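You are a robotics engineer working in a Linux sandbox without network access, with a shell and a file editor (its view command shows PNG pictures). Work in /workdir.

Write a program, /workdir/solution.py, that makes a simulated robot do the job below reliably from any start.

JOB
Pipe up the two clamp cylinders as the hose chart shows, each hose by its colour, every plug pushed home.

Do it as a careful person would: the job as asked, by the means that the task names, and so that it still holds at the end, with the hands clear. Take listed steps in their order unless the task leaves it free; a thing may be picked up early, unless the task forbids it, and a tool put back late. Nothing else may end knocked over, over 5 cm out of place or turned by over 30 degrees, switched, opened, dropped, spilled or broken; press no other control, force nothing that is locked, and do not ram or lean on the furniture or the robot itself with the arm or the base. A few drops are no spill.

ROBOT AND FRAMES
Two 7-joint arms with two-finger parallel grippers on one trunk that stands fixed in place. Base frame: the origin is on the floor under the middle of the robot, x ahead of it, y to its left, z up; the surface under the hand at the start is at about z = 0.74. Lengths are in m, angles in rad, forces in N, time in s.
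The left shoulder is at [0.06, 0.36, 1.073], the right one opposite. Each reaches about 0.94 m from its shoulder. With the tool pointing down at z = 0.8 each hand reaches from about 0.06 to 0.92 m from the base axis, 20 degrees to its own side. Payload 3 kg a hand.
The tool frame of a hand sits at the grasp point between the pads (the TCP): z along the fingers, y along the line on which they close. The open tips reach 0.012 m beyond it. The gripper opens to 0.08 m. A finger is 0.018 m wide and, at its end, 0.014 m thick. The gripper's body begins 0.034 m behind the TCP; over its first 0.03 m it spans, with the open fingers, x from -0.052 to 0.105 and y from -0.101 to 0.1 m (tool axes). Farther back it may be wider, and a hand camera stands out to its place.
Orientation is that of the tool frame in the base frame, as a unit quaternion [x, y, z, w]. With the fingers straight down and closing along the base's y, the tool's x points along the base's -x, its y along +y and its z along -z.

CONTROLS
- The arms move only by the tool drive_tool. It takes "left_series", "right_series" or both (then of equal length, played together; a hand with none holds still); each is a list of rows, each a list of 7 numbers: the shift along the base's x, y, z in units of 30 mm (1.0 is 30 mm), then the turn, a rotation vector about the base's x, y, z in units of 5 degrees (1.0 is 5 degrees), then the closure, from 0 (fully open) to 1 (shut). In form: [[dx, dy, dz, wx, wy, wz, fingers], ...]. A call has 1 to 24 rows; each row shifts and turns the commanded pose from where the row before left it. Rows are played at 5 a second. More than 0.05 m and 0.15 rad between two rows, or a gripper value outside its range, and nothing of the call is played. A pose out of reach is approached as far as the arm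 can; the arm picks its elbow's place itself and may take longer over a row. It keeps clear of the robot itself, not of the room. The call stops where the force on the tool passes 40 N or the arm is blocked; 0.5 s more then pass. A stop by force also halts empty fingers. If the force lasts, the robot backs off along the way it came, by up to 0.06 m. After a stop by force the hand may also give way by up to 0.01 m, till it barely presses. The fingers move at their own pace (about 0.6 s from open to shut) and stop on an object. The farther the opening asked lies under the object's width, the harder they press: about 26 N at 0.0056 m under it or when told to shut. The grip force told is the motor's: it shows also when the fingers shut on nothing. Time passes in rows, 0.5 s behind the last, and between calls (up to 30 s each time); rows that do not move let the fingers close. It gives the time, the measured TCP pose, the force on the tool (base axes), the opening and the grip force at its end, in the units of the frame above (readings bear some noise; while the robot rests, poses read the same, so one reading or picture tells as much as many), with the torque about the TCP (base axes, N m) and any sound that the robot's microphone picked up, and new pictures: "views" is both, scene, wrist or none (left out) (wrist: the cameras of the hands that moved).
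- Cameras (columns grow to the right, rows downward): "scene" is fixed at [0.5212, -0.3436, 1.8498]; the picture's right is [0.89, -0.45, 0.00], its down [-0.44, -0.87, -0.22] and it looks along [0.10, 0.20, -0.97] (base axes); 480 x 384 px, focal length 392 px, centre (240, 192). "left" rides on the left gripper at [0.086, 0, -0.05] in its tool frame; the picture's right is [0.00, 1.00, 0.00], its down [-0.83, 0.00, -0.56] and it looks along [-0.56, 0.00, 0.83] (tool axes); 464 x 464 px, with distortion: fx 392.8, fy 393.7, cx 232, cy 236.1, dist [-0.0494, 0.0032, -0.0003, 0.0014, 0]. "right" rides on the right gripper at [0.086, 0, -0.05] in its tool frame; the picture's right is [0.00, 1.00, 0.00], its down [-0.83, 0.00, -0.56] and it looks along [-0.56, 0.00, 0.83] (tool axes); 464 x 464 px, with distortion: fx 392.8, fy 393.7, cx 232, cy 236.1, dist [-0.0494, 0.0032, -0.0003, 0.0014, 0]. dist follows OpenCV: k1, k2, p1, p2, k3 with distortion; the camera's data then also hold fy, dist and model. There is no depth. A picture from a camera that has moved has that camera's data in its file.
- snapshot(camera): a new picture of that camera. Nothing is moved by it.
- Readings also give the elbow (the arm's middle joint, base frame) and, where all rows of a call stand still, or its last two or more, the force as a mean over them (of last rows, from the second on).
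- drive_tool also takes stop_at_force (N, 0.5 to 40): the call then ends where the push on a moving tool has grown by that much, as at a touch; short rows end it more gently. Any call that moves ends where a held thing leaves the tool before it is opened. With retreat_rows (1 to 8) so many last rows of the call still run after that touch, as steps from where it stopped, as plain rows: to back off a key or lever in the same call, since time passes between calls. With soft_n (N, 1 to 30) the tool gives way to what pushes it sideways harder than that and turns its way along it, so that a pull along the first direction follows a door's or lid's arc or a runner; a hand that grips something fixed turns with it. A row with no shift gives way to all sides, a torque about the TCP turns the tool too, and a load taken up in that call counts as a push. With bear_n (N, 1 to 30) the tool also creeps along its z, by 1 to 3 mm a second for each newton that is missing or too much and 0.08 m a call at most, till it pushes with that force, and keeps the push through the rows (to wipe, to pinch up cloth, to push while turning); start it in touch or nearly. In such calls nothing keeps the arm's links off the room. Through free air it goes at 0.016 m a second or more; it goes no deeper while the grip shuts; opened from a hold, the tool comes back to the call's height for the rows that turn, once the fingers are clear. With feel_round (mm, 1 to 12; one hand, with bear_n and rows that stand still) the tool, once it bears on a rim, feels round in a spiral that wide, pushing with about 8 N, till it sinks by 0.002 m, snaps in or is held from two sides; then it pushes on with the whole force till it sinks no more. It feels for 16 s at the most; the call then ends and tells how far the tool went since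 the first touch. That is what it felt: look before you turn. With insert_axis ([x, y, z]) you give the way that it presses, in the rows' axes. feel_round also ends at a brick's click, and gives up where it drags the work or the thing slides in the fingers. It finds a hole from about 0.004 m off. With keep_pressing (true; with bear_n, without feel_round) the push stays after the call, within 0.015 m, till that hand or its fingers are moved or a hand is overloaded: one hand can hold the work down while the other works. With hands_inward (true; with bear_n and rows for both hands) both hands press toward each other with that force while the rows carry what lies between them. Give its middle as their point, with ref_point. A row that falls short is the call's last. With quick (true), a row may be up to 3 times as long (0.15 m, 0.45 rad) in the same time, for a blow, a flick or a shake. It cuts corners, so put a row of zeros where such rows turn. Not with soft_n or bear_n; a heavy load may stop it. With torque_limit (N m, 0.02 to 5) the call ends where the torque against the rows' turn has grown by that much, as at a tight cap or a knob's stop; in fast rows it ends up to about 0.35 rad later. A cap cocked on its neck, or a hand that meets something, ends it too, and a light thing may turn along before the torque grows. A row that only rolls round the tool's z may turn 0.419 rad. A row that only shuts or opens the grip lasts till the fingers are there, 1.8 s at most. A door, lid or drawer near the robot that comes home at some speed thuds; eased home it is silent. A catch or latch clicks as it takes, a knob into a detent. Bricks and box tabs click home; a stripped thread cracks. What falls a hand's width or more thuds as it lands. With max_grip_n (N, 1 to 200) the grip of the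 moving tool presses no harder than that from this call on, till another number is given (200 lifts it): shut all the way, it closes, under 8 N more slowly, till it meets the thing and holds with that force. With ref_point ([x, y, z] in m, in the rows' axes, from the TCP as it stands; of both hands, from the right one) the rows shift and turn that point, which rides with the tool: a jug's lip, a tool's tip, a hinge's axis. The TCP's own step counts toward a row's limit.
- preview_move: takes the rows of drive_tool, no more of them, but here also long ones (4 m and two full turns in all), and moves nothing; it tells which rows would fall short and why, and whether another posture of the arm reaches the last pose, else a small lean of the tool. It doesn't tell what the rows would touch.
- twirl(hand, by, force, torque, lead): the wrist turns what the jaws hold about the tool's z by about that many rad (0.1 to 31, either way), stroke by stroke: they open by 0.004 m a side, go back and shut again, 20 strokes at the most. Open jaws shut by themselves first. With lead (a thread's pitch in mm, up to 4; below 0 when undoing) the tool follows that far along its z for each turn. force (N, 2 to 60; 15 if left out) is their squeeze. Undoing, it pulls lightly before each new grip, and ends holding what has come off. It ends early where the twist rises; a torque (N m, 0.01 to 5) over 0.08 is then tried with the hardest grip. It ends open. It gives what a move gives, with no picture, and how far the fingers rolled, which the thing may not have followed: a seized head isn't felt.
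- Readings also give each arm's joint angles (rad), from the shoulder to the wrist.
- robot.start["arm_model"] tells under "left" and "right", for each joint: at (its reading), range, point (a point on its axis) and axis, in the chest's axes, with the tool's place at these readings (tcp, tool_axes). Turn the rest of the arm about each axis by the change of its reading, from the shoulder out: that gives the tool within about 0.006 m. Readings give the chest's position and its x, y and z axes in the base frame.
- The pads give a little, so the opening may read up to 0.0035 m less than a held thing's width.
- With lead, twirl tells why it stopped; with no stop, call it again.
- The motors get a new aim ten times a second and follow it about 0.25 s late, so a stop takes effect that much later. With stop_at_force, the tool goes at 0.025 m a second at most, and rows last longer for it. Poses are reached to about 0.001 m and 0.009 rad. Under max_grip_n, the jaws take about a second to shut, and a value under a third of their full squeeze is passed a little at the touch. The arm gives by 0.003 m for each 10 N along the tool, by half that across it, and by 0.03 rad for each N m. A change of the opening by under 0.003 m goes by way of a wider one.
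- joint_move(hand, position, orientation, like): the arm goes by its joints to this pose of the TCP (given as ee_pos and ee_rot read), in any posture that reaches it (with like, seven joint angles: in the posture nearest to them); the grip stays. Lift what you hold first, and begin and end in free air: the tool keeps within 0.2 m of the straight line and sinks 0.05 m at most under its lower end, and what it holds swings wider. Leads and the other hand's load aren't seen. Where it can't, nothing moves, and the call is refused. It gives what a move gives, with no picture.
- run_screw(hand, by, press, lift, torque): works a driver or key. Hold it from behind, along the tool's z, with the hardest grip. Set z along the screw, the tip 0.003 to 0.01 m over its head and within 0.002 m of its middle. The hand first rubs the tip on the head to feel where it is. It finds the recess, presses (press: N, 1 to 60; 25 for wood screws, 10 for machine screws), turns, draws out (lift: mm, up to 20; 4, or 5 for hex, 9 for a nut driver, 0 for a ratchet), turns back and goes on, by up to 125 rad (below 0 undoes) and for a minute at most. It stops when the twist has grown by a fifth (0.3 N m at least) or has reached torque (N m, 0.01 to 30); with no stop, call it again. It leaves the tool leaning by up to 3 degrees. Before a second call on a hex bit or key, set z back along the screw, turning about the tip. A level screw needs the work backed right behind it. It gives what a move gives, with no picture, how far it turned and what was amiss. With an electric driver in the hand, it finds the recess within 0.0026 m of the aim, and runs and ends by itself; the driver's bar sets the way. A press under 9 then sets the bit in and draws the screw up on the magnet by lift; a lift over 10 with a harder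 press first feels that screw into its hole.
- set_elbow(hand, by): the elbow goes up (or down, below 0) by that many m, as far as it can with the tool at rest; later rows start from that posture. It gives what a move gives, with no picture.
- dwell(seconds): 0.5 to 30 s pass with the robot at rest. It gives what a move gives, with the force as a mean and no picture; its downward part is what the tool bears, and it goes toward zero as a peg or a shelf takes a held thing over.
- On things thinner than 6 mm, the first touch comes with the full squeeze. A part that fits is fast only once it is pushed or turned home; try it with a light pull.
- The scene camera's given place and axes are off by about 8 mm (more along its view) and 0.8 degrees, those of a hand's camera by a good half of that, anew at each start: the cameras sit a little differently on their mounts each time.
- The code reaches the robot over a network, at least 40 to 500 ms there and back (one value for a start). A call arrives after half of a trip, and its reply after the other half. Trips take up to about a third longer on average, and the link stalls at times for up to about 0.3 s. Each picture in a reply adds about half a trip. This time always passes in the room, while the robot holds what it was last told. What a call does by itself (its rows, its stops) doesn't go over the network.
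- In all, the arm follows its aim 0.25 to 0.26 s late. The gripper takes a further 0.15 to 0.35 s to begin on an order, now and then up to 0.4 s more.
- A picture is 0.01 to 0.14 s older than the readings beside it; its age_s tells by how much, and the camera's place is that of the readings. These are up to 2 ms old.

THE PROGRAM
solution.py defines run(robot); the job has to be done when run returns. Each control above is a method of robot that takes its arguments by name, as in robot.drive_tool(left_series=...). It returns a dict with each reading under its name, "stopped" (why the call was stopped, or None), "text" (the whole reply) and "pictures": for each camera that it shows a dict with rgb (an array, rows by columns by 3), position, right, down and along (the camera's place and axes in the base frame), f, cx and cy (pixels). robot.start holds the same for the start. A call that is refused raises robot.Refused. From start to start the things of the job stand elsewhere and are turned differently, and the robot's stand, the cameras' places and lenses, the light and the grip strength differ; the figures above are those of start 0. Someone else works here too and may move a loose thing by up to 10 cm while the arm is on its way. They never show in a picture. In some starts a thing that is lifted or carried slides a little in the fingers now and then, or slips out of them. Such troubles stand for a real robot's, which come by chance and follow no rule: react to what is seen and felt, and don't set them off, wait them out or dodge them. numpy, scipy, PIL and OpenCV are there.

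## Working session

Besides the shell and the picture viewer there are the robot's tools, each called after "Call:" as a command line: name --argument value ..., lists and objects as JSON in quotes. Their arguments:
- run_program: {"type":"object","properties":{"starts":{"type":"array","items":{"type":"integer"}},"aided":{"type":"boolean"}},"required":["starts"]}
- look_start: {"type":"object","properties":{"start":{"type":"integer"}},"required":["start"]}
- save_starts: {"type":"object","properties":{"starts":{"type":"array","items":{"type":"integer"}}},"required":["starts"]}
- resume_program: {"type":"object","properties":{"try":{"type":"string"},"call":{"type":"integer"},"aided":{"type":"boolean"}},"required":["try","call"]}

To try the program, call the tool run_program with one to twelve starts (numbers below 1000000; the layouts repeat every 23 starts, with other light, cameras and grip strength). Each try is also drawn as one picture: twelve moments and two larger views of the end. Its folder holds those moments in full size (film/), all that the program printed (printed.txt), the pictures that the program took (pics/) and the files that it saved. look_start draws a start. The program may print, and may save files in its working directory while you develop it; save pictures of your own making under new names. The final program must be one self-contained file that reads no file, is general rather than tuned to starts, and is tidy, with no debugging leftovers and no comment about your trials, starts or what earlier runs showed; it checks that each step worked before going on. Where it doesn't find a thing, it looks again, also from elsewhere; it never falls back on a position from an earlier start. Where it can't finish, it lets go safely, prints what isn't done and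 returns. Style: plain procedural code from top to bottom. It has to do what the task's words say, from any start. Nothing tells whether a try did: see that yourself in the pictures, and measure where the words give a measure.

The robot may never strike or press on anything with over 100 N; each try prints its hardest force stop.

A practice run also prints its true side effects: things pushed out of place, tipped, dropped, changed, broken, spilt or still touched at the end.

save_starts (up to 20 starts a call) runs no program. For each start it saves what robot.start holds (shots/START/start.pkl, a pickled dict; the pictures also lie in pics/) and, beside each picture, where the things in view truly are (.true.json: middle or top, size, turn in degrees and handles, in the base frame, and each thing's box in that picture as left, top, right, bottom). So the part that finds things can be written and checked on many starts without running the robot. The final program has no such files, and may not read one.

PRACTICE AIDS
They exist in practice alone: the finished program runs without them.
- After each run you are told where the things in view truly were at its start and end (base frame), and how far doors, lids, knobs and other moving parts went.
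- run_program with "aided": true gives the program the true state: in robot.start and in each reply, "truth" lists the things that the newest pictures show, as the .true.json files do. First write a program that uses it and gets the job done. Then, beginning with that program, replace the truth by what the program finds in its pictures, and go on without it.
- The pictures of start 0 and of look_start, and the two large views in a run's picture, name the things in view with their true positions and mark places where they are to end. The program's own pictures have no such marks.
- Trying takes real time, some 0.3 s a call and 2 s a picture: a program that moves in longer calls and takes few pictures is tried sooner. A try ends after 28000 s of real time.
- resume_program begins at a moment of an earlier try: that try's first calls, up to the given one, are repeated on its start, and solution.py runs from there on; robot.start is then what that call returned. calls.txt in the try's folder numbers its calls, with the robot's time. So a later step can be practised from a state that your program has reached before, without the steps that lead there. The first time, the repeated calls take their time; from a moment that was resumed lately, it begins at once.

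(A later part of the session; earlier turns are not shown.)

View /workdir/runs/033_start16109/film.png

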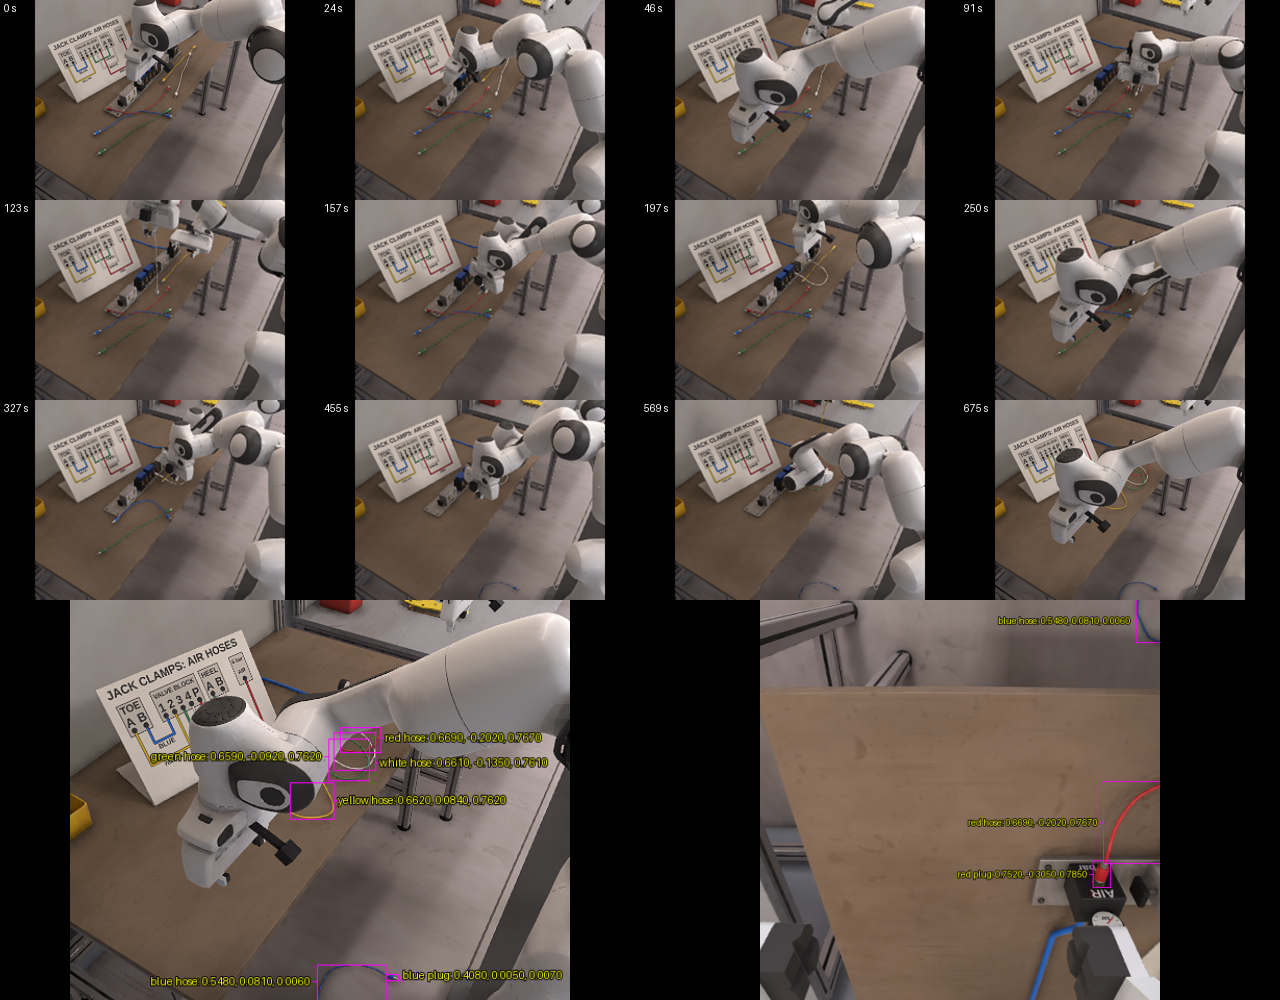

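```bash
cd /workdir/runs/033_start16109; ls pics | tr '\n' ' '; echo; sed -n 275,380p calls.txt | tr '\n' ';'
```

```text
000_left.json 000_left.png 000_right.json 000_right.png 000_scene.json 000_scene.png 002_left.json 002_left.png 003_right.json 003_right.png 007_left.json 007_left.png 009_left.json 009_left.png 012_left.json 012_left.png 014_left.json 014_left.png 017_left.json 017_left.png 019_left.json 019_left.png 021_left.json 021_left.png 024_left.json 024_left.png 030_right.json 030_right.png 032_right.json 032_right.png 035_right.json 035_right.png 037_right.json 037_right.png 040_right.json 040_right.png 042_right.json 042_right.png 044_right.json 044_right.png 047_right.json 047_right.png 051_left.json 051_left.png 055_left.json 055_left.png 056_right.json 056_right.png 058_left.json 058_left.png 059_right.json 059_right.png 062_left.json 062_left.png 063_right.json 063_right.png 068_left.json 068_left.png 071_left.json 071_left.png 089_right.json 089_right.png 090_right.json 090_right.png 091_right.json 091_right.png 092_right.json 092_right.png 094_right.json 094_right.png 096_right.json 096_right.png 105_right.json 105_right.png 122_left.json 122_left.png 138_left.json 138_left.png 139_right.json 139_right.png 141_left.json 141_left.png 142_right.json 142_right.png 145_left.json 145_left.png 146_right.json 146_right.png 159_left.json 159_left.png 160_right.json 160_right.png 162_left.json 162_left.png 163_right.json 163_right.png 165_left.json 165_left.png 166_right.json 166_right.png 171_right.json 171_right.png 173_right.json 173_right.png 191_left.json 191_left.png 192_left.json 192_left.png 193_left.json 193_left.png 194_left.json 194_left.png 196_left.json 196_left.png 198_left.json 198_left.png 206_right.json 206_right.png 221_left.json 221_left.png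 236_left.json 236_left.png 237_right.json 237_right.png 239_left.json 239_left.png 240_right.json 240_right.png 242_left.json 242_left.png 243_right.json 243_right.png 247_left.json 247_left.png 250_left.json 250_left.png 265_right.json 265_right.png 266_right.json 266_right.png 267_right.json 267_right.png 268_right.json 268_right.png 275_right.json 275_right.png 276_right.json 276_right.png 277_right.json 277_right.png 278_right.json 278_right.png 280_right.json 280_right.png 282_right.json 282_right.png 289_right.json 289_right.png 304_left.json 304_left.png 318_left.json 318_left.png 319_right.json 319_right.png 321_left.json 321_left.png 322_right.json 322_right.png 324_left.json 324_left.png 325_right.json 325_right.png 330_right.json 330_right.png 332_right.json 332_right.png 348_left.json 348_left.png 349_left.json 349_left.png 350_left.json 350_left.png 351_left.json 351_left.png 353_left.json 353_left.png 355_left.json 355_left.png 364_left.json 364_left.png 379_right.json 379_right.png 392_left.json 392_left.png 393_right.json 393_right.png 395_left.json 395_left.png 396_right.json 396_right.png 398_left.json 398_left.png 399_right.json 399_right.png 403_left.json 403_left.png 404_right.json 404_right.png 406_left.json 406_left.png 407_right.json 407_right.png 409_left.json 409_left.png 410_right.json 410_right.png 413_left.json 413_left.png 414_right.json 414_right.png 416_left.json 416_left.png 417_right.json 417_right.png 419_left.json 419_left.png 420_right.json 420_right.png 
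275 491.4 s drive_tool;276 494.9 s drive_tool;277 495.0 s snapshot;278 495.2 s snapshot;279 497.3 s drive_tool;280 497.4 s snapshot;281 497.6 s snapshot;282 500.4 s drive_tool;283 500.6 s snapshot;284 500.7 s snapshot;285 505.1 s drive_tool;286 509.6 s preview_move;287 513.8 s drive_tool;288 514.0 s snapshot;289 515.1 s drive_tool;290 515.2 s snapshot;291 517.1 s drive_tool;292 517.9 s drive_tool;293 518.8 s drive_tool;294 520.0 s drive_tool;295 521.9 s drive_tool;296 522.9 s drive_tool;297 524.1 s drive_tool;298 536.4 s drive_tool;299 540.7 s drive_tool;300 545.5 s drive_tool;301 551.0 s drive_tool;302 552.4 s drive_tool;303 557.4 s drive_tool;304 558.7 s drive_tool;305 558.8 s snapshot;306 559.1 s snapshot;307 559.4 s snapshot;308 559.6 s snapshot;309 561.7 s drive_tool;310 561.8 s snapshot;311 563.5 s drive_tool;312 563.6 s snapshot;313 567.6 s drive_tool;314 568.5 s drive_tool;315 569.3 s drive_tool;316 570.9 s drive_tool;317 574.1 s drive_tool;318 574.3 s preview_move;319 578.5 s drive_tool;320 578.6 s snapshot;321 580.8 s drive_tool;322 581.6 s drive_tool;323 582.4 s drive_tool;324 586.8 s drive_tool;325 587.6 s drive_tool;326 588.5 s drive_tool;327 589.3 s drive_tool;328 590.7 s drive_tool;329 591.8 s drive_tool;330 595.0 s drive_tool;331 596.6 s drive_tool;332 596.7 s preview_move;333 600.2 s drive_tool;334 600.3 s snapshot;335 602.3 s drive_tool;336 603.2 s drive_tool;337 604.0 s drive_tool;338 607.9 s drive_tool;339 608.7 s drive_tool;340 609.5 s drive_tool;341 610.3 s drive_tool;342 611.6 s drive_tool;343 612.6 s drive_tool;344 617.4 s drive_tool;345 620.0 s drive_tool;346 624.0 s drive_tool;347 624.1 s snapshot;348 624.3 s snapshot;349 626.4 s drive_tool;350 626.5 s snapshot;351 626.7 s snapshot;352 629.5 s drive_tool;353 629.7 s snapshot;354 629.9 s snapshot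;355 634.2 s drive_tool;356 643.0 s drive_tool;357 643.1 s snapshot;358 643.3 s snapshot;359 646.2 s drive_tool;360 646.3 s snapshot;361 646.5 s snapshot;362 648.8 s drive_tool;363 648.9 s snapshot;364 649.0 s snapshot;365 652.7 s drive_tool;366 660.5 s drive_tool;367 660.6 s snapshot;368 660.8 s snapshot;369 663.6 s drive_tool;370 663.8 s snapshot;371 664.0 s snapshot;372 666.9 s drive_tool;373 667.0 s snapshot;374 667.2 s snapshot;375 672.3 s drive_tool;376 674.9 s joint_move;
```

```bash
cd /workdir; cat solution.py | sed -n 1,420p
```

```text
"""Pipe up the two clamp cylinders as the hose chart shows.

The hand cameras find the ports, and are calibrated on them, and read the chart.
Each hose is then lifted by one plug, the other hand takes the plug that hangs
down, and the two plugs are pushed home one after the other and tried with a pull.

Lengths are in metres. A hand's attitude is (yaw, pitch, roll) in degrees: yaw is
the heading of a plug held in it, pitch leans the fingers toward that heading, and
roll turns the hand about the plug.
"""
import time

import cv2
import numpy as np
from scipy.optimize import differential_evolution, least_squares
from scipy.spatial.transform import Rotation

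HANDS = ("left", "right")
SIDE = {"left": 1, "right": -1}
OTHER = {"left": "right", "right": "left"}
UP = np.array([0.0, 0.0, 1.0])
COLOURS = ("yellow", "blue", "green", "white", "red")

# The rail. Its frame sits on port 3: x into the ports, y to the left, z up.
PORTS = {"TOE A": 0.192, "TOE B": 0.148, "1": 0.070, "2": 0.035, "3": 0.0, "4": -0.035,
         "P": -0.070, "HEEL A": -0.128, "HEEL B": -0.172, "AIR": -0.275}
PORT_HEIGHT = 0.044
RING_RADIUS = 0.0078
RAIL_BOXES = np.array([[[0.0, -0.305, -0.044], [0.06, 0.25, 0.028]],       # blocks
                       [[0.0, -0.06, -0.044], [0.06, 0.085, 0.045]],       # solenoids
                       [[0.0, -0.295, -0.044], [0.06, -0.255, 0.068]],     # gauge
                       [[-0.014, -0.34, -0.044], [0.075, 0.29, -0.033]]])  # base plate
BENCH_FRONT = -0.213
BENCH_END = 0.643

# A plug, measured from the middle of its coloured sleeve. The edges that it shows from
# behind are arcs (along, radius, from and to in degrees) and side lines (along, radius).
TIP = 0.0275
PATCH = 0.004    # seen from behind, the sleeve's patch of colour lies this far ahead of its middle
EDGE_ARCS = [(-0.0082, 0.007, 75, 140), (-0.0082, 0.007, -140, -75), (-0.0095, 0.0064, -70, 70),
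             (0.0092, 0.007, -65, 65), (0.0182, 0.0069, -60, 60), (-0.0095, 0.0045, -90, 90),
             (-0.0177, 0.0035, -120, 120), (-0.0177, 0.002, -80, 80)]
EDGE_SIDES = [((-0.0082, 0.007), (0.0175, 0.007)), ((-0.0177, 0.0035), (-0.0095, 0.0045)),
              ((-0.024, 0.002), (-0.0177, 0.002))]

SPAN = 0.37    # from sleeve to sleeve of a straight hose
LEAN = 18      # how far the fingers lean over the plug that they hold
CARRY = 6      # and how far while both hands hold a hose, to keep the wrists apart
VANTAGES = ((0.145, 0.0), (0.21, 0.1), (0.1, -0.1))    # back from the rail and aside, to look the bench over
BENCH_COLOUR = np.array([0.518, 0.44, 0.377])          # red, green and blue, as shares of white


# ---------------------------------------------------------------- moving

def unit(v):
    return np.asarray(v, float) / np.linalg.norm(v)


def attitude(angles):
    """The tool's rotation for (yaw, pitch, roll)."""
    yaw, pitch, roll = angles
    return Rotation.from_euler("ZXY", [yaw, roll, 180 - pitch], degrees=True)


def tool_pose(cell, hand):
    reply = cell["reply"]
    return np.array(reply[hand + "_ee_pos"]), Rotation.from_quat(reply[hand + "_ee_rot"])


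def opening(cell, hand):
    return cell["reply"][hand + "_width"]


def holding(cell, hand):
    """Whether the fingers are shut on something."""
    return cell["grip"][hand] == 1 and opening(cell, hand) > 0.002


def on_sleeve(cell, hand):
    """Whether what the fingers hold is as thick as a plug's sleeve."""
    return holding(cell, hand) and 0.011 < opening(cell, hand) < 0.0155


def order(cell, control, **arguments):
    """Call one of the robot's controls and keep its reply; False if it is stopped or refused."""
    try:
        cell["reply"] = getattr(cell["robot"], control)(**arguments)
    except cell["robot"].Refused as refusal:
        print(f"The robot refused {control}: {refusal}")
        return False
    return not cell["reply"]["stopped"]


def drive(cell, rows, **options):
    """Play rows for one or both hands, in as many calls as they need; False if they are stopped or refused."""
    count = max(len(r) for r in rows.values())
    for first in range(0, count, 24):
        series = {hand + "_series": r[first:first + 24] for hand, r in rows.items()}
        if not order(cell, "drive_tool", **series, **options):
            take_bearings(cell, *rows)
            return False
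    return True


def take_bearings(cell, *hands):
    """Let the next moves start from where the hands are, not from where they were sent."""
    for hand in hands:
        cell["aim"][hand] = tool_pose(cell, hand)
        cell["angles"][hand] = angles_near(cell["aim"][hand][1], cell["angles"][hand])


def angles_near(rotation, guess):
    """The (yaw, pitch, roll) of a rotation, with the yaw unwrapped toward a guess."""
    yaw, roll, tilt = rotation.as_euler("ZXY", degrees=True)
    yaw = guess[0] + (yaw - guess[0] + 180) % 360 - 180
    return np.array([yaw, (360 - tilt) % 360 - 180, roll])


def path_rows(cell, hand, places, angles):
    """Rows that take the commanded pose through the given places and attitudes."""
    place, turn = cell["aim"][hand]
    rows = []
    for p, a in zip(places, angles):
        rotation = attitude(a)
        step = np.degrees((rotation * turn.inv()).as_rotvec()) / 5
        rows.append([*((p - place) / 0.03), *step, cell["grip"][hand]])
        place, turn = p, rotation
    return [[float(v) for v in row] for row in rows]


def move(cell, ways, speed=0.2, ease=0, **options):
    """Move hands through their (place, angles) waypoints together; True if they got there.

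    With ease, the way is taken in that many rows that start and end gently, so that
    a hanging plug is not set swinging.
    """
    knots = {hand: np.array([[*cell["aim"][hand][0], *cell["angles"][hand]]]
                            + [[*p, *a] for p, a in way], float) for hand, way in ways.items()}
    steps = np.array([np.diff(k, axis=0) for k in knots.values()])
    need = np.maximum(np.linalg.norm(steps[..., :3], axis=2) / (speed / 5),
                      np.abs(steps[..., 3:]).sum(axis=2) / 7.5).max(axis=0)
    marks = np.r_[0, np.cumsum(np.maximum(np.ceil(need), 1))]
    times = np.arange(1, marks[-1] + 1)
    if ease:
        count = max(ease, 2 * int(marks[-1]))
        phase = np.arange(1, count + 1) / count
        times = marks[-1] * (phase - np.sin(2 * np.pi * phase) / (2 * np.pi))
    rows = {}
    for hand, k in knots.items():
        path = np.array([np.interp(times, marks, column) for column in k.T]).T
        rows[hand] = path_rows(cell, hand, path[:, :3], path[:, 3:])
        cell["aim"][hand] = (k[-1, :3], attitude(k[-1, 3:]))
        cell["angles"][hand] = k[-1, 3:]
    if not drive(cell, rows, **options):
        return False
    short = [hand for hand, k in knots.items() if np.linalg.norm(tool_pose(cell, hand)[0] - k[-1, :3]) > 0.008]
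    take_bearings(cell, *short)
    return not short


def go(cell, hand, place, angles=None, **options):
    angles = cell["angles"][hand] if angles is None else angles
    return move(cell, {hand: [(place, angles)]}, **options)


def shift(cell, hand, by, **options):
    return go(cell, hand, cell["aim"][hand][0] + by, **options)


def settle(cell, hand, place, angles):
    """Go to a pose and take up what the arm is left short of it."""
    for _ in range(3):
        if not go(cell, hand, place, angles):
            return False
        take_bearings(cell, hand)
        if np.linalg.norm(cell["aim"][hand][0] - place) < 0.0006:
            break
    return True


def in_reach(cell, hand, place, angles):
    """Whether the straight way to a pose is in reach."""
    places = np.linspace(cell["aim"][hand][0], place, 9)[1:]
    rows = path_rows(cell, hand, places, np.linspace(cell["angles"][hand], angles, 9)[1:])
    return "every row is in reach" in cell["robot"].preview_move(**{hand + "_series": rows})["text"].lower()


def set_grip(cell, hand, width):
    """Open the fingers to a width, or shut them with 0."""
    cell["grip"][hand] = 1 - width / 0.08
    drive(cell, {hand: [[0, 0, 0, 0, 0, 0, cell["grip"][hand]]]})


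def park(cell, *hands):
    """Take the hands up and out to their own sides, unwind an arm that got twisted, and open them."""
    ways = {}
    for hand in hands:
        place = cell["aim"][hand][0]
        above = np.array([place[0], place[1], max(place[2], 0.95)])
        ways[hand] = [(above, cell["angles"][hand]), ([0.55, 0.48 * SIDE[hand], 1.02], (0, 0, 0))]
    move(cell, ways)
    for hand in hands:
        posture = cell["posture"][hand]
        if np.abs(np.subtract(cell["reply"][hand + "_joint angles"], posture)).max() > 0.9:
            order(cell, "joint_move", hand=hand, position=ways[hand][-1][0], like=list(posture),
                  orientation=attitude((0, 0, 0)).as_quat().tolist())
            take_bearings(cell, hand)
        if cell["grip"][hand] > 0:
            set_grip(cell, hand, 0.08)


# ---------------------------------------------------------------- cameras

def look(cell, hand):
    """A new picture from a hand's camera, with its mount's correction applied."""
    picture = cell["robot"].snapshot(camera=hand)["pictures"][hand]
    axes = np.array([picture["right"], picture["down"], picture["along"]]).T
    view = {"hand": hand, "rgb": picture["rgb"], "dist": np.array(picture["dist"], float),
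            "lens": np.array([[picture["f"], 0, picture["cx"]],
                              [0, picture["fy"], picture["cy"]], [0, 0, 1.0]]),
            "told": (np.array(picture["position"]), Rotation.from_matrix(axes).as_matrix())}
    return mounted(view, cell["mount"][hand])


def mounted(view, mount):
    place, axes = view["told"]
    return dict(view, place=place + axes @ mount[:3],
                axes=axes @ Rotation.from_rotvec(mount[3:]).as_matrix())


def project(view, points):
    """Pixels of base-frame points; points beside or behind the camera land far outside."""
    q = (np.asarray(points) - view["place"]) @ view["axes"]
    xy = np.clip(q[..., :2] / np.maximum(q[..., 2:], 1e-4), -1.5, 1.5)
    x, y = xy[..., 0], xy[..., 1]
    k1, k2, p1, p2 = view["dist"][:4]
    r2 = x * x + y * y
    radial = 1 + k1 * r2 + k2 * r2 * r2
    bent = np.stack([x * radial + 2 * p1 * x * y + p2 * (r2 + 2 * x * x),
                     y * radial + p1 * (r2 + 2 * y * y) + 2 * p2 * x * y], axis=-1)
    return bent * np.diag(view["lens"])[:2] + view["lens"][:2, 2]


def rays(view, pixels):
    pixels = np.array(pixels, float).reshape(-1, 1, 2)
    flat = cv2.undistortPoints(pixels, view["lens"], view["dist"])[:, 0]
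    return np.c_[flat, np.ones(len(flat))] @ view["axes"].T


def on_level(view, pixels, height):
    """Where the rays through pixels meet a level plane."""
    d = rays(view, pixels)
    return view["place"] + d * ((height - view["place"][2]) / np.minimum(d[:, 2:], -1e-3))


# ---------------------------------------------------------------- the rail

def rail_axes(rail):
    return Rotation.from_euler("z", rail[3]).as_matrix()


def from_rail(rail, points):
    return rail[:3] + np.asarray(points, float) @ rail_axes(rail).T


def to_rail(rail, points):
    return (np.asarray(points) - rail[:3]) @ rail_axes(rail)


def port_places(rail):
    return from_rail(rail, [[0, y, 0] for y in PORTS.values()])


def find_rings(view):
    """Pixel centres of the brass rings: yellowish ellipses with a hole."""
    big = cv2.resize(view["rgb"].astype(np.float32), None, fx=3, fy=3, interpolation=cv2.INTER_CUBIC)
    brass = cv2.GaussianBlur((big[..., 0] + big[..., 1]) / 2 - big[..., 2], (0, 0), 1.5)
    groups = []
    for level in range(12, 100, 7):
        contours, tree = cv2.findContours((brass > level).astype(np.uint8),
                                          cv2.RETR_CCOMP, cv2.CHAIN_APPROX_NONE)
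        for contour, links in zip(contours, tree[0] if contours else []):
            if links[3] >= 0 or links[2] < 0 or not 60 < len(contour) < 900:
                continue
            centre, size, _ = cv2.fitEllipse(contour)
            fill = cv2.contourArea(contour) / (np.pi * size[0] * size[1] / 4)
            inside = contour.min() > 2 and contour.max() < len(brass) - 3
            if inside and abs(fill - 1) < 0.02 and min(size) > 0.4 * max(size):
                centre = (np.array(centre) + 0.5) / 3 - 0.5
                group = next((g for g in groups if np.linalg.norm(g[0] - centre) < 4), None)
                if group is None:
                    groups.append([centre])
                else:
                    group.append(centre)
    return np.array([np.median(g, axis=0) for g in groups if len(g) > 1]).reshape(-1, 2)


def match_ports(points):
    """The rail pose that puts the most ports on the given ring places, and their number."""
    best = (0, None)
    for point in points:
        for y in PORTS.values():
            for yaw in np.radians(np.arange(-20, 20.1, 1.0)):
                rail = np.array([point[0] + y * np.sin(yaw), point[1] - y * np.cos(yaw), point[2], yaw])
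                gaps = np.linalg.norm(port_places(rail)[:, None] - points, axis=2).min(axis=1)
                score = np.exp(-(gaps / 0.012) ** 2).sum()
                if score > best[0]:
                    best = (score, rail)
    return best


def ring_pixels(view, rail):
    """Where the middles of the rings' outlines fall in a picture."""
    angle = np.linspace(0, 2 * np.pi, 32, endpoint=False)
    circle = RING_RADIUS * np.c_[0 * angle, np.cos(angle), np.sin(angle)] @ rail_axes(rail).T
    outline = project(view, port_places(rail)[:, None] + circle)
    return (outline.min(axis=1) + outline.max(axis=1)) / 2


def ring_sightings(view, rail, within):
    """(port index, pixel) for each ring seen within a distance of where a port should be."""
    expected = ring_pixels(view, rail)
    depth = np.linalg.norm(port_places(rail) - view["place"], axis=1)
    sightings = []
    for pixel in view["rings"]:
        gaps = np.linalg.norm(expected - pixel, axis=1) * depth / view["lens"][0, 0]
        if gaps.min() < within:
            sightings.append((int(gaps.argmin()), pixel))
    return sightings


def adjust(cell, views, within):
    """Fit the rail's pose and both camera mounts to the rings; gives the misses in pixels."""
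    seen = [(v, ring_sightings(mounted(v, cell["mount"][v["hand"]]), cell["rail"], within)) for v in views]
    seen = [(v, [k for k, _ in s], np.array([p for _, p in s])) for v, s in seen if s]
    slack = np.tile([0.005, 0.005, 0.012, 0.012, 0.012, 0.012], 2)

    def misses(x):
        mounts = dict(zip(HANDS, x[4:].reshape(2, 6)))
        parts = [(ring_pixels(mounted(v, mounts[v["hand"]]), x[:4])[k] - p).ravel() for v, k, p in seen]
        return np.concatenate(parts + [0.5 * x[4:] / slack])

    start = np.r_[cell["rail"], cell["mount"]["left"], cell["mount"]["right"]]
    fit = least_squares(misses, start, loss="soft_l1", f_scale=0.7, x_scale=0.001)
    cell["rail"] = fit.x[:4]
    cell["mount"] = dict(zip(HANDS, fit.x[4:].reshape(2, 6)))
    return np.linalg.norm(fit.fun[:-12].reshape(-1, 2), axis=1)


def aim_camera(target, distance, angles):
    """The tool place that has a target in the middle of the hand's picture."""
    eye = np.array([0.086, 0, -0.05]) + distance * np.array([-0.56, 0, 0.83])
    return np.asarray(target) - attitude(angles).apply(eye)


def find_rail(cell):
    """Find the ports from above, then measure them and the camera mounts from close by."""
    views = []
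    for x, y, z in ((0.62, 0.17, 0.96), (0.66, 0.25, 0.93), (0.54, 0.16, 0.95), (0.66, 0.36, 0.97)):
        move(cell, {hand: [([x, y * SIDE[hand], z], (0, 8, 0))] for hand in HANDS})
        for hand in HANDS:
            view = look(cell, hand)
            views.append(dict(view, rings=find_rings(view)))
        points = [on_level(v, v["rings"], cell["table"] + PORT_HEIGHT) for v in views if len(v["rings"])]
        score, cell["rail"] = match_ports(np.concatenate(points)) if points else (0, None)
        if score > 6.5:
            break
    else:
        return False
    adjust(cell, views, 0.016)
    for hand in HANDS:
        park(cell, OTHER[hand])
        side = SIDE[hand]
        for along, distance, angles in ((0.08, 0.21, (0, -8, 0)), (0.13, 0.19, (-35, 12, 0)),
                                        (0.10, 0.17, (0, 32, 0)), (0.03, 0.17, (35, 12, 0)),
                                        (0.06, 0.21, (0, 5, -24)), (0.13, 0.21, (0, 5, 24)),
                                        (0.05, 0.15, (0, 15, 0)), (0.16, 0.15, (0, 15, 0))):
            angles = np.array(angles) * [side, 1, side]
            target = from_rail(cell["rail"], [0, side * along - 0.02, 0])
            place = aim_camera(target, distance, angles)
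            place[2] = max(place[2], cell["table"] + 0.145)
            go(cell, hand, place, angles)
            view = look(cell, hand)
            views.append(dict(view, rings=find_rings(view)))
        adjust(cell, views, 0.014)
        park(cell, hand)
    misses = adjust(cell, views, 0.004)
    cell["table"] = cell["rail"][2] - PORT_HEIGHT
    learn_white(cell, views)
    return len(misses) >= 40 and np.median(misses) < 1.5


# ---------------------------------------------------------------- seeing plugs

def sample(view, image, points):
    """An image's values at a 2-D array of base-frame points; 0 outside the picture."""
    pixels = project(view, points).astype(np.float32)
    return cv2.remap(image, pixels[..., 0], pixels[..., 1], cv2.INTER_LINEAR)


def learn_white(cell, views):
    """Take each camera's white from how it shows the bench top in front of the rail."""
    x, y = np.meshgrid(np.arange(-0.16, -0.03, 0.004), np.arange(-0.5, 0.5, 0.004))
    points = from_rail(cell["rail"], np.dstack([x, y, 0 * x - PORT_HEIGHT]))
    for hand in HANDS:
        seen = np.concatenate([sample(v, v["rgb"], points).reshape(-1, 3) for v in views if v["hand"] == hand])
        cell["white"][hand] = np.median(seen[seen.min(axis=1) > 0], axis=0) / BENCH_COLOUR


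def colour_map(cell, view, colour):
    """How surely, from 0 to 1, each pixel has a hose's colour; white may be bright, or grey in shade."""
    r, g, b = cv2.split((view["rgb"] / cell["white"][view["hand"]]).astype(np.float32))
    most, least = np.maximum(np.maximum(r, g), b), np.minimum(np.minimum(r, g), b)
    if colour == "white":
        pale = least / (most + 0.01)
        return np.clip(np.maximum(np.minimum((least - 0.53) / 0.3, (pale - 0.7) / 0.12),
                                  np.minimum((least - 0.33) / 0.15, (pale - 0.83) / 0.07)), 0, 1)
    excess, low, high = {"red": (r - np.maximum(g, b), 0.25, 0.5),
                         "yellow": (np.minimum(r, g) - b, 0.22, 0.48),
                         "green": (g - np.maximum(r, b), 0.02, 0.24),
```

```bash
cd /workdir; sed -n 420,800p solution.py
```

```text
                         "green": (g - np.maximum(r, b), 0.02, 0.24),
                         "blue": (b - np.maximum(r, g), 0.1, 0.33)}[colour]
    return np.clip((excess / (most + 0.06) - low) / (high - low), 0, 1)


def spot_plugs(shade):
    """(score, (row, column), direction) of the plugs in a flat colour map of 1 mm pixels."""
    thick = cv2.GaussianBlur(shade, (0, 0), 4.0) - cv2.GaussianBlur(shade, (0, 0), 12.0)
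    peaks = np.argwhere((thick > 0.33) & (thick == cv2.dilate(thick, np.ones((21, 21)))))
    along, aside = np.meshgrid(np.arange(-42, 40), np.arange(-12, 13))
    wide = np.abs(aside)
    zones = (((np.abs(along) <= 7) & (wide >= 3) & (wide <= 5), 1.0),
             ((np.abs(along) <= 16) & (wide > 8), -1.0),
             ((along < -12) & (along > -24) & (wide > 4) & (wide < 8), -0.5),
             ((along > 28) & (wide < 8), -1.0),
             ((along < -20) & (wide <= 2), 0.3))
    pattern = sum(zone * weight / zone.sum() for zone, weight in zones)
    spots = []
    for peak in peaks[np.argsort(-thick[tuple(peaks.T)])][:60]:
        options = []
        for angle in np.radians(np.arange(0, 360, 5)):
            cos, sin = np.cos(angle), np.sin(angle)
            rows, columns = peak[0] + along * cos - aside * sin, peak[1] + along * sin + aside * cos
            patch = cv2.remap(shade, columns.astype(np.float32), rows.astype(np.float32), cv2.INTER_LINEAR)
            options.append(((patch * pattern).sum() - 0.3, tuple(peak), (cos, sin)))
        best = max(options)
        if best[0] > 0.45 and all(np.hypot(*(peak - s[1])) > 12 for s in spots):
            spots.append(best)
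    return sorted(spots, reverse=True)


def hide_floor(cell, points, shade, colour):
    """A flat colour map without what is beyond the bench, if that looks like the hose: the floor is white."""
    x, y, _ = np.moveaxis(to_rail(cell["rail"], points), -1, 0)
    return shade * ((x > BENCH_FRONT) & (np.abs(y) < BENCH_END)) if colour == "white" else shade


def search_plane(cell, view, colour, middle, axes, reach):
    """The plugs that a picture shows on a plane through a point, the nearest first."""
    steps = np.arange(-reach - 0.04, reach + 0.04, 0.001)
    points = middle + steps[:, None, None] * axes[0] + steps[None, :, None] * axes[1]
    spots = spot_plugs(hide_floor(cell, points, sample(view, colour_map(cell, view, colour), points), colour))
    plugs = [(points[at], np.array(direction) @ axes) for _, at, direction in spots]
    return sorted((p for p in plugs if np.linalg.norm(p[0] - middle) < reach),
                  key=lambda p: np.linalg.norm(p[0] - middle))


def hide_rail(cell, view, shade, colour):
    """A colour map without the rail, whose rings, solenoids and bare metal look like plugs."""
    shade = shade.copy()
    for box in RAIL_BOXES if colour == "white" else RAIL_BOXES[:-1]:
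        edge = np.linspace(box[0], box[1], 12)
        corners = [[x, y, z] for x in box[:, 0] for y in edge[:, 1] for z in box[:, 2]]
        pixels = project(view, from_rail(cell["rail"], corners))
        cv2.fillConvexPoly(shade, cv2.convexHull(np.round(pixels).astype(np.int32)), 0)
    return shade


def bench_maps(cell, views):
    """Points on the bench, 1 mm apart, and each colour's map there from the best placed picture."""
    x, y = np.meshgrid(np.arange(-0.27, 0.2, 0.001), np.arange(-0.75, 0.75, 0.001), indexing="ij")
    points = from_rail(cell["rail"], np.dstack([x, y, 0 * x + 0.007 - PORT_HEIGHT]))
    maps = {colour: np.zeros(x.shape, np.float32) for colour in COLOURS}
    best = np.zeros(x.shape, np.float32)
    for view in views:
        rows, columns = np.indices(view["rgb"].shape[:2], dtype=np.float32)
        aside = np.abs(columns / columns.max() - 0.5)
        worth = sample(view, np.where((rows > 0.74 * rows.max()) & (aside > 0.26), 0, 0.5 - aside), points)
        for colour in COLOURS:
            shade = hide_rail(cell, view, colour_map(cell, view, colour), colour)
            maps[colour] = np.where(worth > best, sample(view, shade, points), maps[colour])
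        best = np.maximum(best, worth)
    return points, {colour: hide_floor(cell, points, maps[colour], colour) for colour in COLOURS}


def in_tool(pose, plug):
    place, turn = pose
    return turn.inv().apply(plug[0] - place), turn.inv().apply(plug[1])


def in_base(pose, plug):
    place, turn = pose
    return place + turn.apply(plug[0]), turn.apply(plug[1])


def plug_edges():
    """Short pieces of the edges that a plug shows from behind, as (along, toward the camera, aside)."""
    lines = []
    for along, radius, first, last in EDGE_ARCS:
        angle = np.radians(np.linspace(first, last, int((last - first) * radius / 0.09) + 2))
        lines.append(np.c_[0 * angle + along, radius * np.cos(angle), radius * np.sin(angle)])
    for start, end in EDGE_SIDES:
        along, radius = np.linspace(start, end, int((end[0] - start[0]) / 0.0025) + 2).T
        lines += [np.c_[along, 0.1 * radius, sign * radius] for sign in (-1, 1)]
    return np.concatenate([np.stack([line[:-1], line[1:]], axis=1) for line in lines])


def edge_map(view):
    """For each pixel, the products xx, xy, yy of the picture's slopes, summed over the colours."""
    image = cv2.GaussianBlur(np.sqrt(view["rgb"].astype(np.float32) + 4), (0, 0), 0.8)
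    x, y = (cv2.Sobel(image, cv2.CV_32F, *order, scale=1 / 8) for order in ((1, 0), (0, 1)))
    return np.dstack([(x * x).sum(axis=2), (x * y).sum(axis=2), (y * y).sum(axis=2)])


def edge_support(view, slopes, centres, axes):
    """For each of many poses of a plug, how well the picture's edges bear it out, from 0 to 1."""
    aside = np.cross(axes, view["place"] - centres)
    aside /= np.linalg.norm(aside, axis=1, keepdims=True)
    frames = np.stack([axes, np.cross(aside, axes), aside], axis=1)
    ends = project(view, centres[:, None] + plug_edges().reshape(-1, 3) @ frames).astype(np.float32)
    middle, run = (ends[:, ::2] + ends[:, 1::2]) / 2, ends[:, 1::2] - ends[:, ::2]
    x, y = np.moveaxis(run / (np.linalg.norm(run, axis=2, keepdims=True) + 1e-6), 2, 0)
    xx, xy, yy = np.moveaxis(cv2.remap(slopes, middle[..., 0], middle[..., 1], cv2.INTER_LINEAR), 2, 0)
    along = np.maximum(xx * x * x + 2 * xy * x * y + yy * y * y, 0)
    strength = np.maximum(np.sqrt(np.maximum(xx + yy - along, 0)) - 1.5 * np.sqrt(along), 0)
    return (strength / (strength + 0.4)).mean(axis=1)


def trace_plug(views, guess, frame, slack):
    """Fit a plug's edges to pictures that show it from behind; gives the plug and its support.

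    The search covers the slack round the guess: along the frame's three axes, and in
    the plug's lean toward the frame's second and third axis.
    """
    maps, slack = [edge_map(view) for view in views], np.array(slack)

    def posed(x):
        axes = guess[1] + (x[3:].T * slack[3:]) @ frame[1:]
        return guess[0] + (x[:3].T * slack[:3]) @ frame, axes / np.linalg.norm(axes, axis=-1, keepdims=True)

    def support(x):
        return np.mean([edge_support(v, m, *posed(x)) for v, m in zip(views, maps)], axis=0)

    fit = differential_evolution(lambda x: 0.02 * (x * x).sum(axis=0) - support(x), [(-1, 1)] * 5,
                                 x0=np.zeros(5), strategy="rand1bin", popsize=40, maxiter=80,
                                 recombination=0.9, mutation=(0.3, 0.8), tol=0.003, seed=0,
                                 polish=False, vectorized=True, updating="deferred")
    return posed(fit.x), support(fit.x[:, None])[0]


# ---------------------------------------------------------------- the chart

def chart_dots(cell, view):
    """The pixels of the chart's row of dots, which are spaced like the ports, or None."""
    light = cv2.GaussianBlur(view["rgb"].max(axis=2).astype(np.float32), (0, 0), 0.8)
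    paper = cv2.morphologyEx(light, cv2.MORPH_CLOSE, np.ones((21, 21)))
    dark = cv2.erode(1 - light / (paper + 1), cv2.getStructuringElement(cv2.MORPH_ELLIPSE, (5, 5)))
    dark = hide_rail(cell, view, cv2.GaussianBlur(dark * (paper > np.median(paper) / 2), (0, 0), 1.2), "white")
    peaks = np.argwhere((dark > 0.25) & (dark == cv2.dilate(dark, np.ones((9, 9)))))
    peaks = peaks[np.argsort(-dark[tuple(peaks.T)])][:50, ::-1]
    y = np.array(list(PORTS.values()))
    share = (y - y[0]) / (y[-1] - y[0])
    slant = np.linspace(0.6, 1.6, 51)[:, None]
    share = (share * slant / (1 - share + share * slant))[..., None]
    best = (0.2, None)
    for first in peaks:
        for last in peaks[(first - peaks) @ (view["axes"].T @ [0, 1, 0])[:2] > 120]:
            rows = (first + share * (last - first)).astype(np.float32)
            weakest = cv2.remap(dark, rows[..., 0], rows[..., 1], cv2.INTER_LINEAR).min(axis=1)
            if weakest.max() > best[0]:
                best = (weakest.max(), rows[weakest.argmax()])
    return best[1]


def chart_colours(cell, view, dots):
    """The colour of the line that runs down from each dot; a line with no hue is white."""
    right = (dots[-1] - dots[0]) / 100
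    down = np.array([-right[1], right[0]])
    aside, below = np.meshgrid(np.linspace(-3, 3, 19), np.linspace(4, 8, 9))
    hued = [colour for colour in COLOURS if colour != "white"]
    maps = [colour_map(cell, view, colour) for colour in hued]
    colours = []
    for dot in dots:
        pixels = (dot + aside[..., None] * right + below[..., None] * down).astype(np.float32)
        shares = [cv2.remap(m, pixels[..., 0], pixels[..., 1], cv2.INTER_LINEAR).max(axis=1).mean() for m in maps]
        colours.append(hued[np.argmax(shares)] if max(shares) > 0.35 else "white")
    return colours


def read_chart(cell):
    """The two ports of each colour, from the chart behind the rail, or None."""
    for hand, y, angles in (("left", 0.08, (0, 40, 0)), ("left", 0.16, (0, 45, 0)), ("right", 0.02, (0, 45, 0)),
                            ("right", -0.1, (0, 40, 0)), ("left", 0.2, (20, 40, 0)), ("right", -0.15, (-20, 40, 0))):
        go(cell, hand, cell["rail"][:3] + [-0.105, y, 0.215], angles)
        view = look(cell, hand)
        park(cell, hand)
        dots = chart_dots(cell, view)
        colours = [] if dots is None else chart_colours(cell, view, dots)
        if all(colours.count(colour) == 2 for colour in COLOURS):
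            return {colour: [port for port, c in zip(PORTS, colours) if c == colour] for colour in COLOURS}
    return None


# ---------------------------------------------------------------- picking a hose up

def survey(cell, back, aside):
    """Pictures of the whole bench from above; a filled port that doesn't show its hose counts as empty again."""
    views = []
    for ys in ((0.5, 0.0), (0.25, -0.25), (0.0, -0.5)):
        move(cell, {hand: [([cell["rail"][0] - back, y + aside, cell["table"] + 0.28], (0, -10, 0))]
                    for hand, y in zip(HANDS, ys)})
        views += [look(cell, hand) for hand in HANDS]
    park(cell, *HANDS)
    x, y = np.meshgrid([-0.05, -0.02], np.linspace(-0.008, 0.008, 17))
    for colour in COLOURS:
        for port in filled_ports(cell, colour):
            points = from_rail(cell["rail"], np.dstack([x, y + PORTS[port], 0 * x]))
            if max(sample(v, colour_map(cell, v, colour), points).max(axis=0).min() for v in views) < 0.4:
                cell["home"].remove(port)
    return views


def filled_ports(cell, colour):
    return [port for port in cell["chart"][colour] if port in cell["home"]]


def open_colours(cell):
    return [colour for colour in COLOURS if len(filled_ports(cell, colour)) < 2]


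def hits_rail(cell, place, angles, ports=None):
    """Whether the gripper at a pose would touch the rail or the plugs in these ports (the filled ones)."""
    body = [[x, y, -0.034] for x in np.linspace(-0.032, 0.032, 5) for y in np.linspace(-0.1, 0.1, 21)]
    body += [[x, y, -0.036] for x in np.linspace(0.045, 0.105, 5) for y in np.linspace(-0.025, 0.025, 5)]
    body += [[x, y, z] for x in (-0.009, 0.009) for y in (-0.025, 0, 0.025) for z in (-0.02, 0.0, 0.012)]
    plugs = [[[-0.037, PORTS[port] - 0.007, -0.03], [0, PORTS[port] + 0.009, 0.007]]
             for port in ports or cell["home"]]
    boxes = np.array([*RAIL_BOXES, *plugs])
    points = to_rail(cell["rail"], place + attitude(angles).apply(body))[:, None]
    return ((points > boxes[:, 0] - 0.004) & (points < boxes[:, 1] + 0.002)).all(axis=2).any()


def grasp_pose(hand, plug, yaw=None, depth=0.0078):
    """The tool's pose round a plug's sleeve, with the plug's axis a depth beyond the grasp point."""
    centre, axis = plug
    if yaw is None:
        yaw = (np.degrees(np.arctan2(axis[1], axis[0])) + 180 + 20 * SIDE[hand]) % 360 - 180 - 20 * SIDE[hand]
    ahead = axis @ [np.cos(np.radians(yaw)), np.sin(np.radians(yaw)), 0]
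    angles = np.array([yaw, LEAN + np.degrees(np.arctan2(axis[2], ahead)), 0])
    return centre - attitude(angles).apply([-0.002, 0, depth]), angles


def lying_plugs(cell, points, shade):
    """The plugs in one colour's map of the bench, the surest first, each with the pixel where its hose begins."""
    plugs = []
    for score, at, direction in spot_plugs(shade):
        x, y, _ = to_rail(cell["rail"], points[at])
        if score > 0.6 and (x < 0.075 or not -0.38 < y < 0.25):
            root = np.clip(np.round(at - 0.024e3 * np.array(direction)).astype(int), 0, np.array(shade.shape) - 1)
            plugs.append(((points[at], rail_axes(cell["rail"]) @ [*direction, 0]), tuple(root)))
    return plugs


def crowding(clutter, middle, axis, length, width):
    """A cost for what lies in a rectangle on the bench."""
    offset = clutter - middle
    inside = (np.abs(offset @ axis) < length / 2) & (np.abs(offset @ np.cross(UP, axis)) < width / 2)
    return min(inside.sum() / 15, 4)


def nudge_way(cell, hand, plug, push):
    """Where shut fingers come down beside a plug to push it, where they end, and their attitude, or None.

    Close to the rail the hand is turned round, so that it can lean farther and reach in under its camera.
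    """
    way = unit(push)
    yaw = np.degrees(np.arctan2(*(way * np.sign(way[0]))[1::-1]))
    stances = [((yaw, LEAN, 0), 0.022, [0, 0, 0.0075])]
    if way[0] < -0.85:
        stances.append(((np.degrees(cell["rail"][3]) - 180 * SIDE[hand], -40, 0), 0.009, [-0.008, 0, 0.011]))
    for angles, behind, fingertip in stances:
        start = plug[0] - behind * way - attitude(angles).apply(fingertip)
        end = start + push + 0.006 * way
        if not hits_rail(cell, start, angles) and not hits_rail(cell, end, angles):
            return start, end, angles
    return None


def plug_options(cell, hand, plug, clutter):
    """The ways for a hand to grasp a plug, where it lies or after a nudge to one side.

    Each has a cost, and an urgency: how much hoses fitted before it would come to be in its way.
    """
    centre, axis = plug
    options = []
    for length in (0, 0.02, -0.02, 0.035, -0.035, 0.05, -0.05, 0.07, -0.07, 0.09, -0.09):
        push = length * np.cross(UP, axis)
        target = centre + push
        x, y, _ = to_rail(cell["rail"], target)
        place, angles = grasp_pose(hand, (target, axis))
        if hits_rail(cell, place + [0.006 if length else 0.002, 0, 0], angles):
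            continue
        cost = crowding(clutter, target, axis, 0.024, 0.054)
        cost += (axis[1] * SIDE[hand] < 0) + 8 * max(0.15 - target[1] * SIDE[hand], 0)
        cost += 3 * sum(np.linalg.norm(centre - p) < 0.015 and np.allclose(push, q, atol=0.012)
                        for p, q in cell["tried"])
        inner = -0.32 < y < 0.24
        urgency = 14 if inner else 2.5 * (bool(length) or hits_rail(cell, place, angles, PORTS))
        way = nudge_way(cell, hand, plug, push) if length else None
        if length:
            if way is None or x < -0.18:
                continue
            place, _, angles = way
            cost += 2 + 15 * abs(length) + (angles[1] < 0)
            cost += crowding(clutter, centre + push / 2 - 0.019 * unit(push), axis, 0.032, abs(length) + 0.028)
        options.append({"hand": hand, "plug": plug, "push": push, "nudge": way, "pose": (place, angles),
                        "cost": cost, "inner": inner, "urgency": urgency})
    return options


def lying_hoses(cell, points, maps):
    """For each hose still to be fitted, its loose plugs and how it lies among the other hoses.

    A hose is on top if its colour runs unbroken from plug to plug, and caught if it isn't
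    or if it passes under the loop of a fitted one.
    """
    masks = {colour: cv2.dilate((maps[colour] > 0.5).astype(np.uint8), np.ones((3, 3))) for colour in COLOURS}
    loops = np.max([masks[colour] * bool(filled_ports(cell, colour)) for colour in COLOURS], axis=0)
    hoses = {}
    for colour in open_colours(cell):
        ends = lying_plugs(cell, points, maps[colour])[:2 - len(filled_ports(cell, colour))]
        pieces = cv2.connectedComponents(masks[colour] | loops)[1]
        labels = {pieces[root] for _, root in ends}
        joined = np.isin(pieces, list(labels - {0}))
        on_top = len(ends) == 2 and len(labels) == 1 and 0 not in labels
        hoses[colour] = {"plugs": [plug for plug, _ in ends], "on_top": on_top,
                         "caught": not on_top or (loops & joined).any(),
                         "area": cv2.dilate(masks[colour] & joined, np.ones((3, 3)))}
    layers = sum(hose["area"] for hose in hoses.values())
    for hose in hoses.values():
        hose["overlies"] = not hose["caught"] and (hose["area"] * layers > 1).any()
    return hoses


def choose_plug(cell, views):
    """The plug that is best taken next: in reach, with room for the fingers, its hose on top.

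    A half-fitted hose goes first, then one that the loops of fitted hoses would come to cover,
    then one that lies across another. A caught hose is rather taken by its outer plug,
    so that what it drags along moves away from the ports.
    """
    points, maps = bench_maps(cell, views)
    clutter = points[np.max(list(maps.values()), axis=0) > 0.5]
    options = []
    for colour, hose in lying_hoses(cell, points, maps).items():
        ways = []
        for centre, axis in hose["plugs"]:
            far_end = next((p for p, _ in hose["plugs"] if p is not centre), centre - SPAN * axis)
            near = clutter[np.linalg.norm(clutter - centre, axis=1) < 0.13]
            near = near[np.abs((near - centre) @ np.cross(UP, axis)) > 0.0095]
            ways += [dict(way, colour=colour, caught=hose["caught"], far_end=far_end)
                     for hand in HANDS for way in plug_options(cell, hand, (centre, axis), near)]
        rank = 2 * (not hose["on_top"]) - 4 * hose["overlies"] - 16 * len(filled_ports(cell, colour))
        rank += 3 * max(abs(PORTS[port]) for port in cell["chart"][colour])
        rank -= min([way["urgency"] for way in ways], default=0)
        options += [dict(way, cost=way["cost"] + rank + 4 * (hose["caught"] and way["inner"])) for way in ways]
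    for option in sorted(options, key=lambda o: o["cost"]):
        if in_reach(cell, option["hand"], *option["pose"]):
            return option
    return None


def touch_down(cell, hand, place):
    """Lower the fingertips gently to a place on the bench; gives how much too high they land."""
    if go(cell, hand, place + 0.003 * UP, speed=0.02, stop_at_force=3):
        go(cell, hand, place - 0.0005 * UP, speed=0.004, stop_at_force=2)
    return tool_pose(cell, hand)[0][2] - place[2]


def nudge(cell, hand, start, end, angles):
    """Push a lying plug sideways with the shut fingers, to where it can be grasped."""
    cell["grip"][hand] = 0.99
    if move(cell, {hand: [(start + 0.17 * UP, angles), (start + 0.025 * UP, angles)]}):
        lift = (touch_down(cell, hand, start) + 0.0012) * UP
        if lift[2] < 0.008:
            move(cell, {hand: [(start + lift, angles), (end + lift, angles)]}, speed=0.025, stop_at_force=8)
            shift(cell, hand, 0.006 * unit(start - end))
    park(cell, hand)


def sight_frame(view, plug):
```

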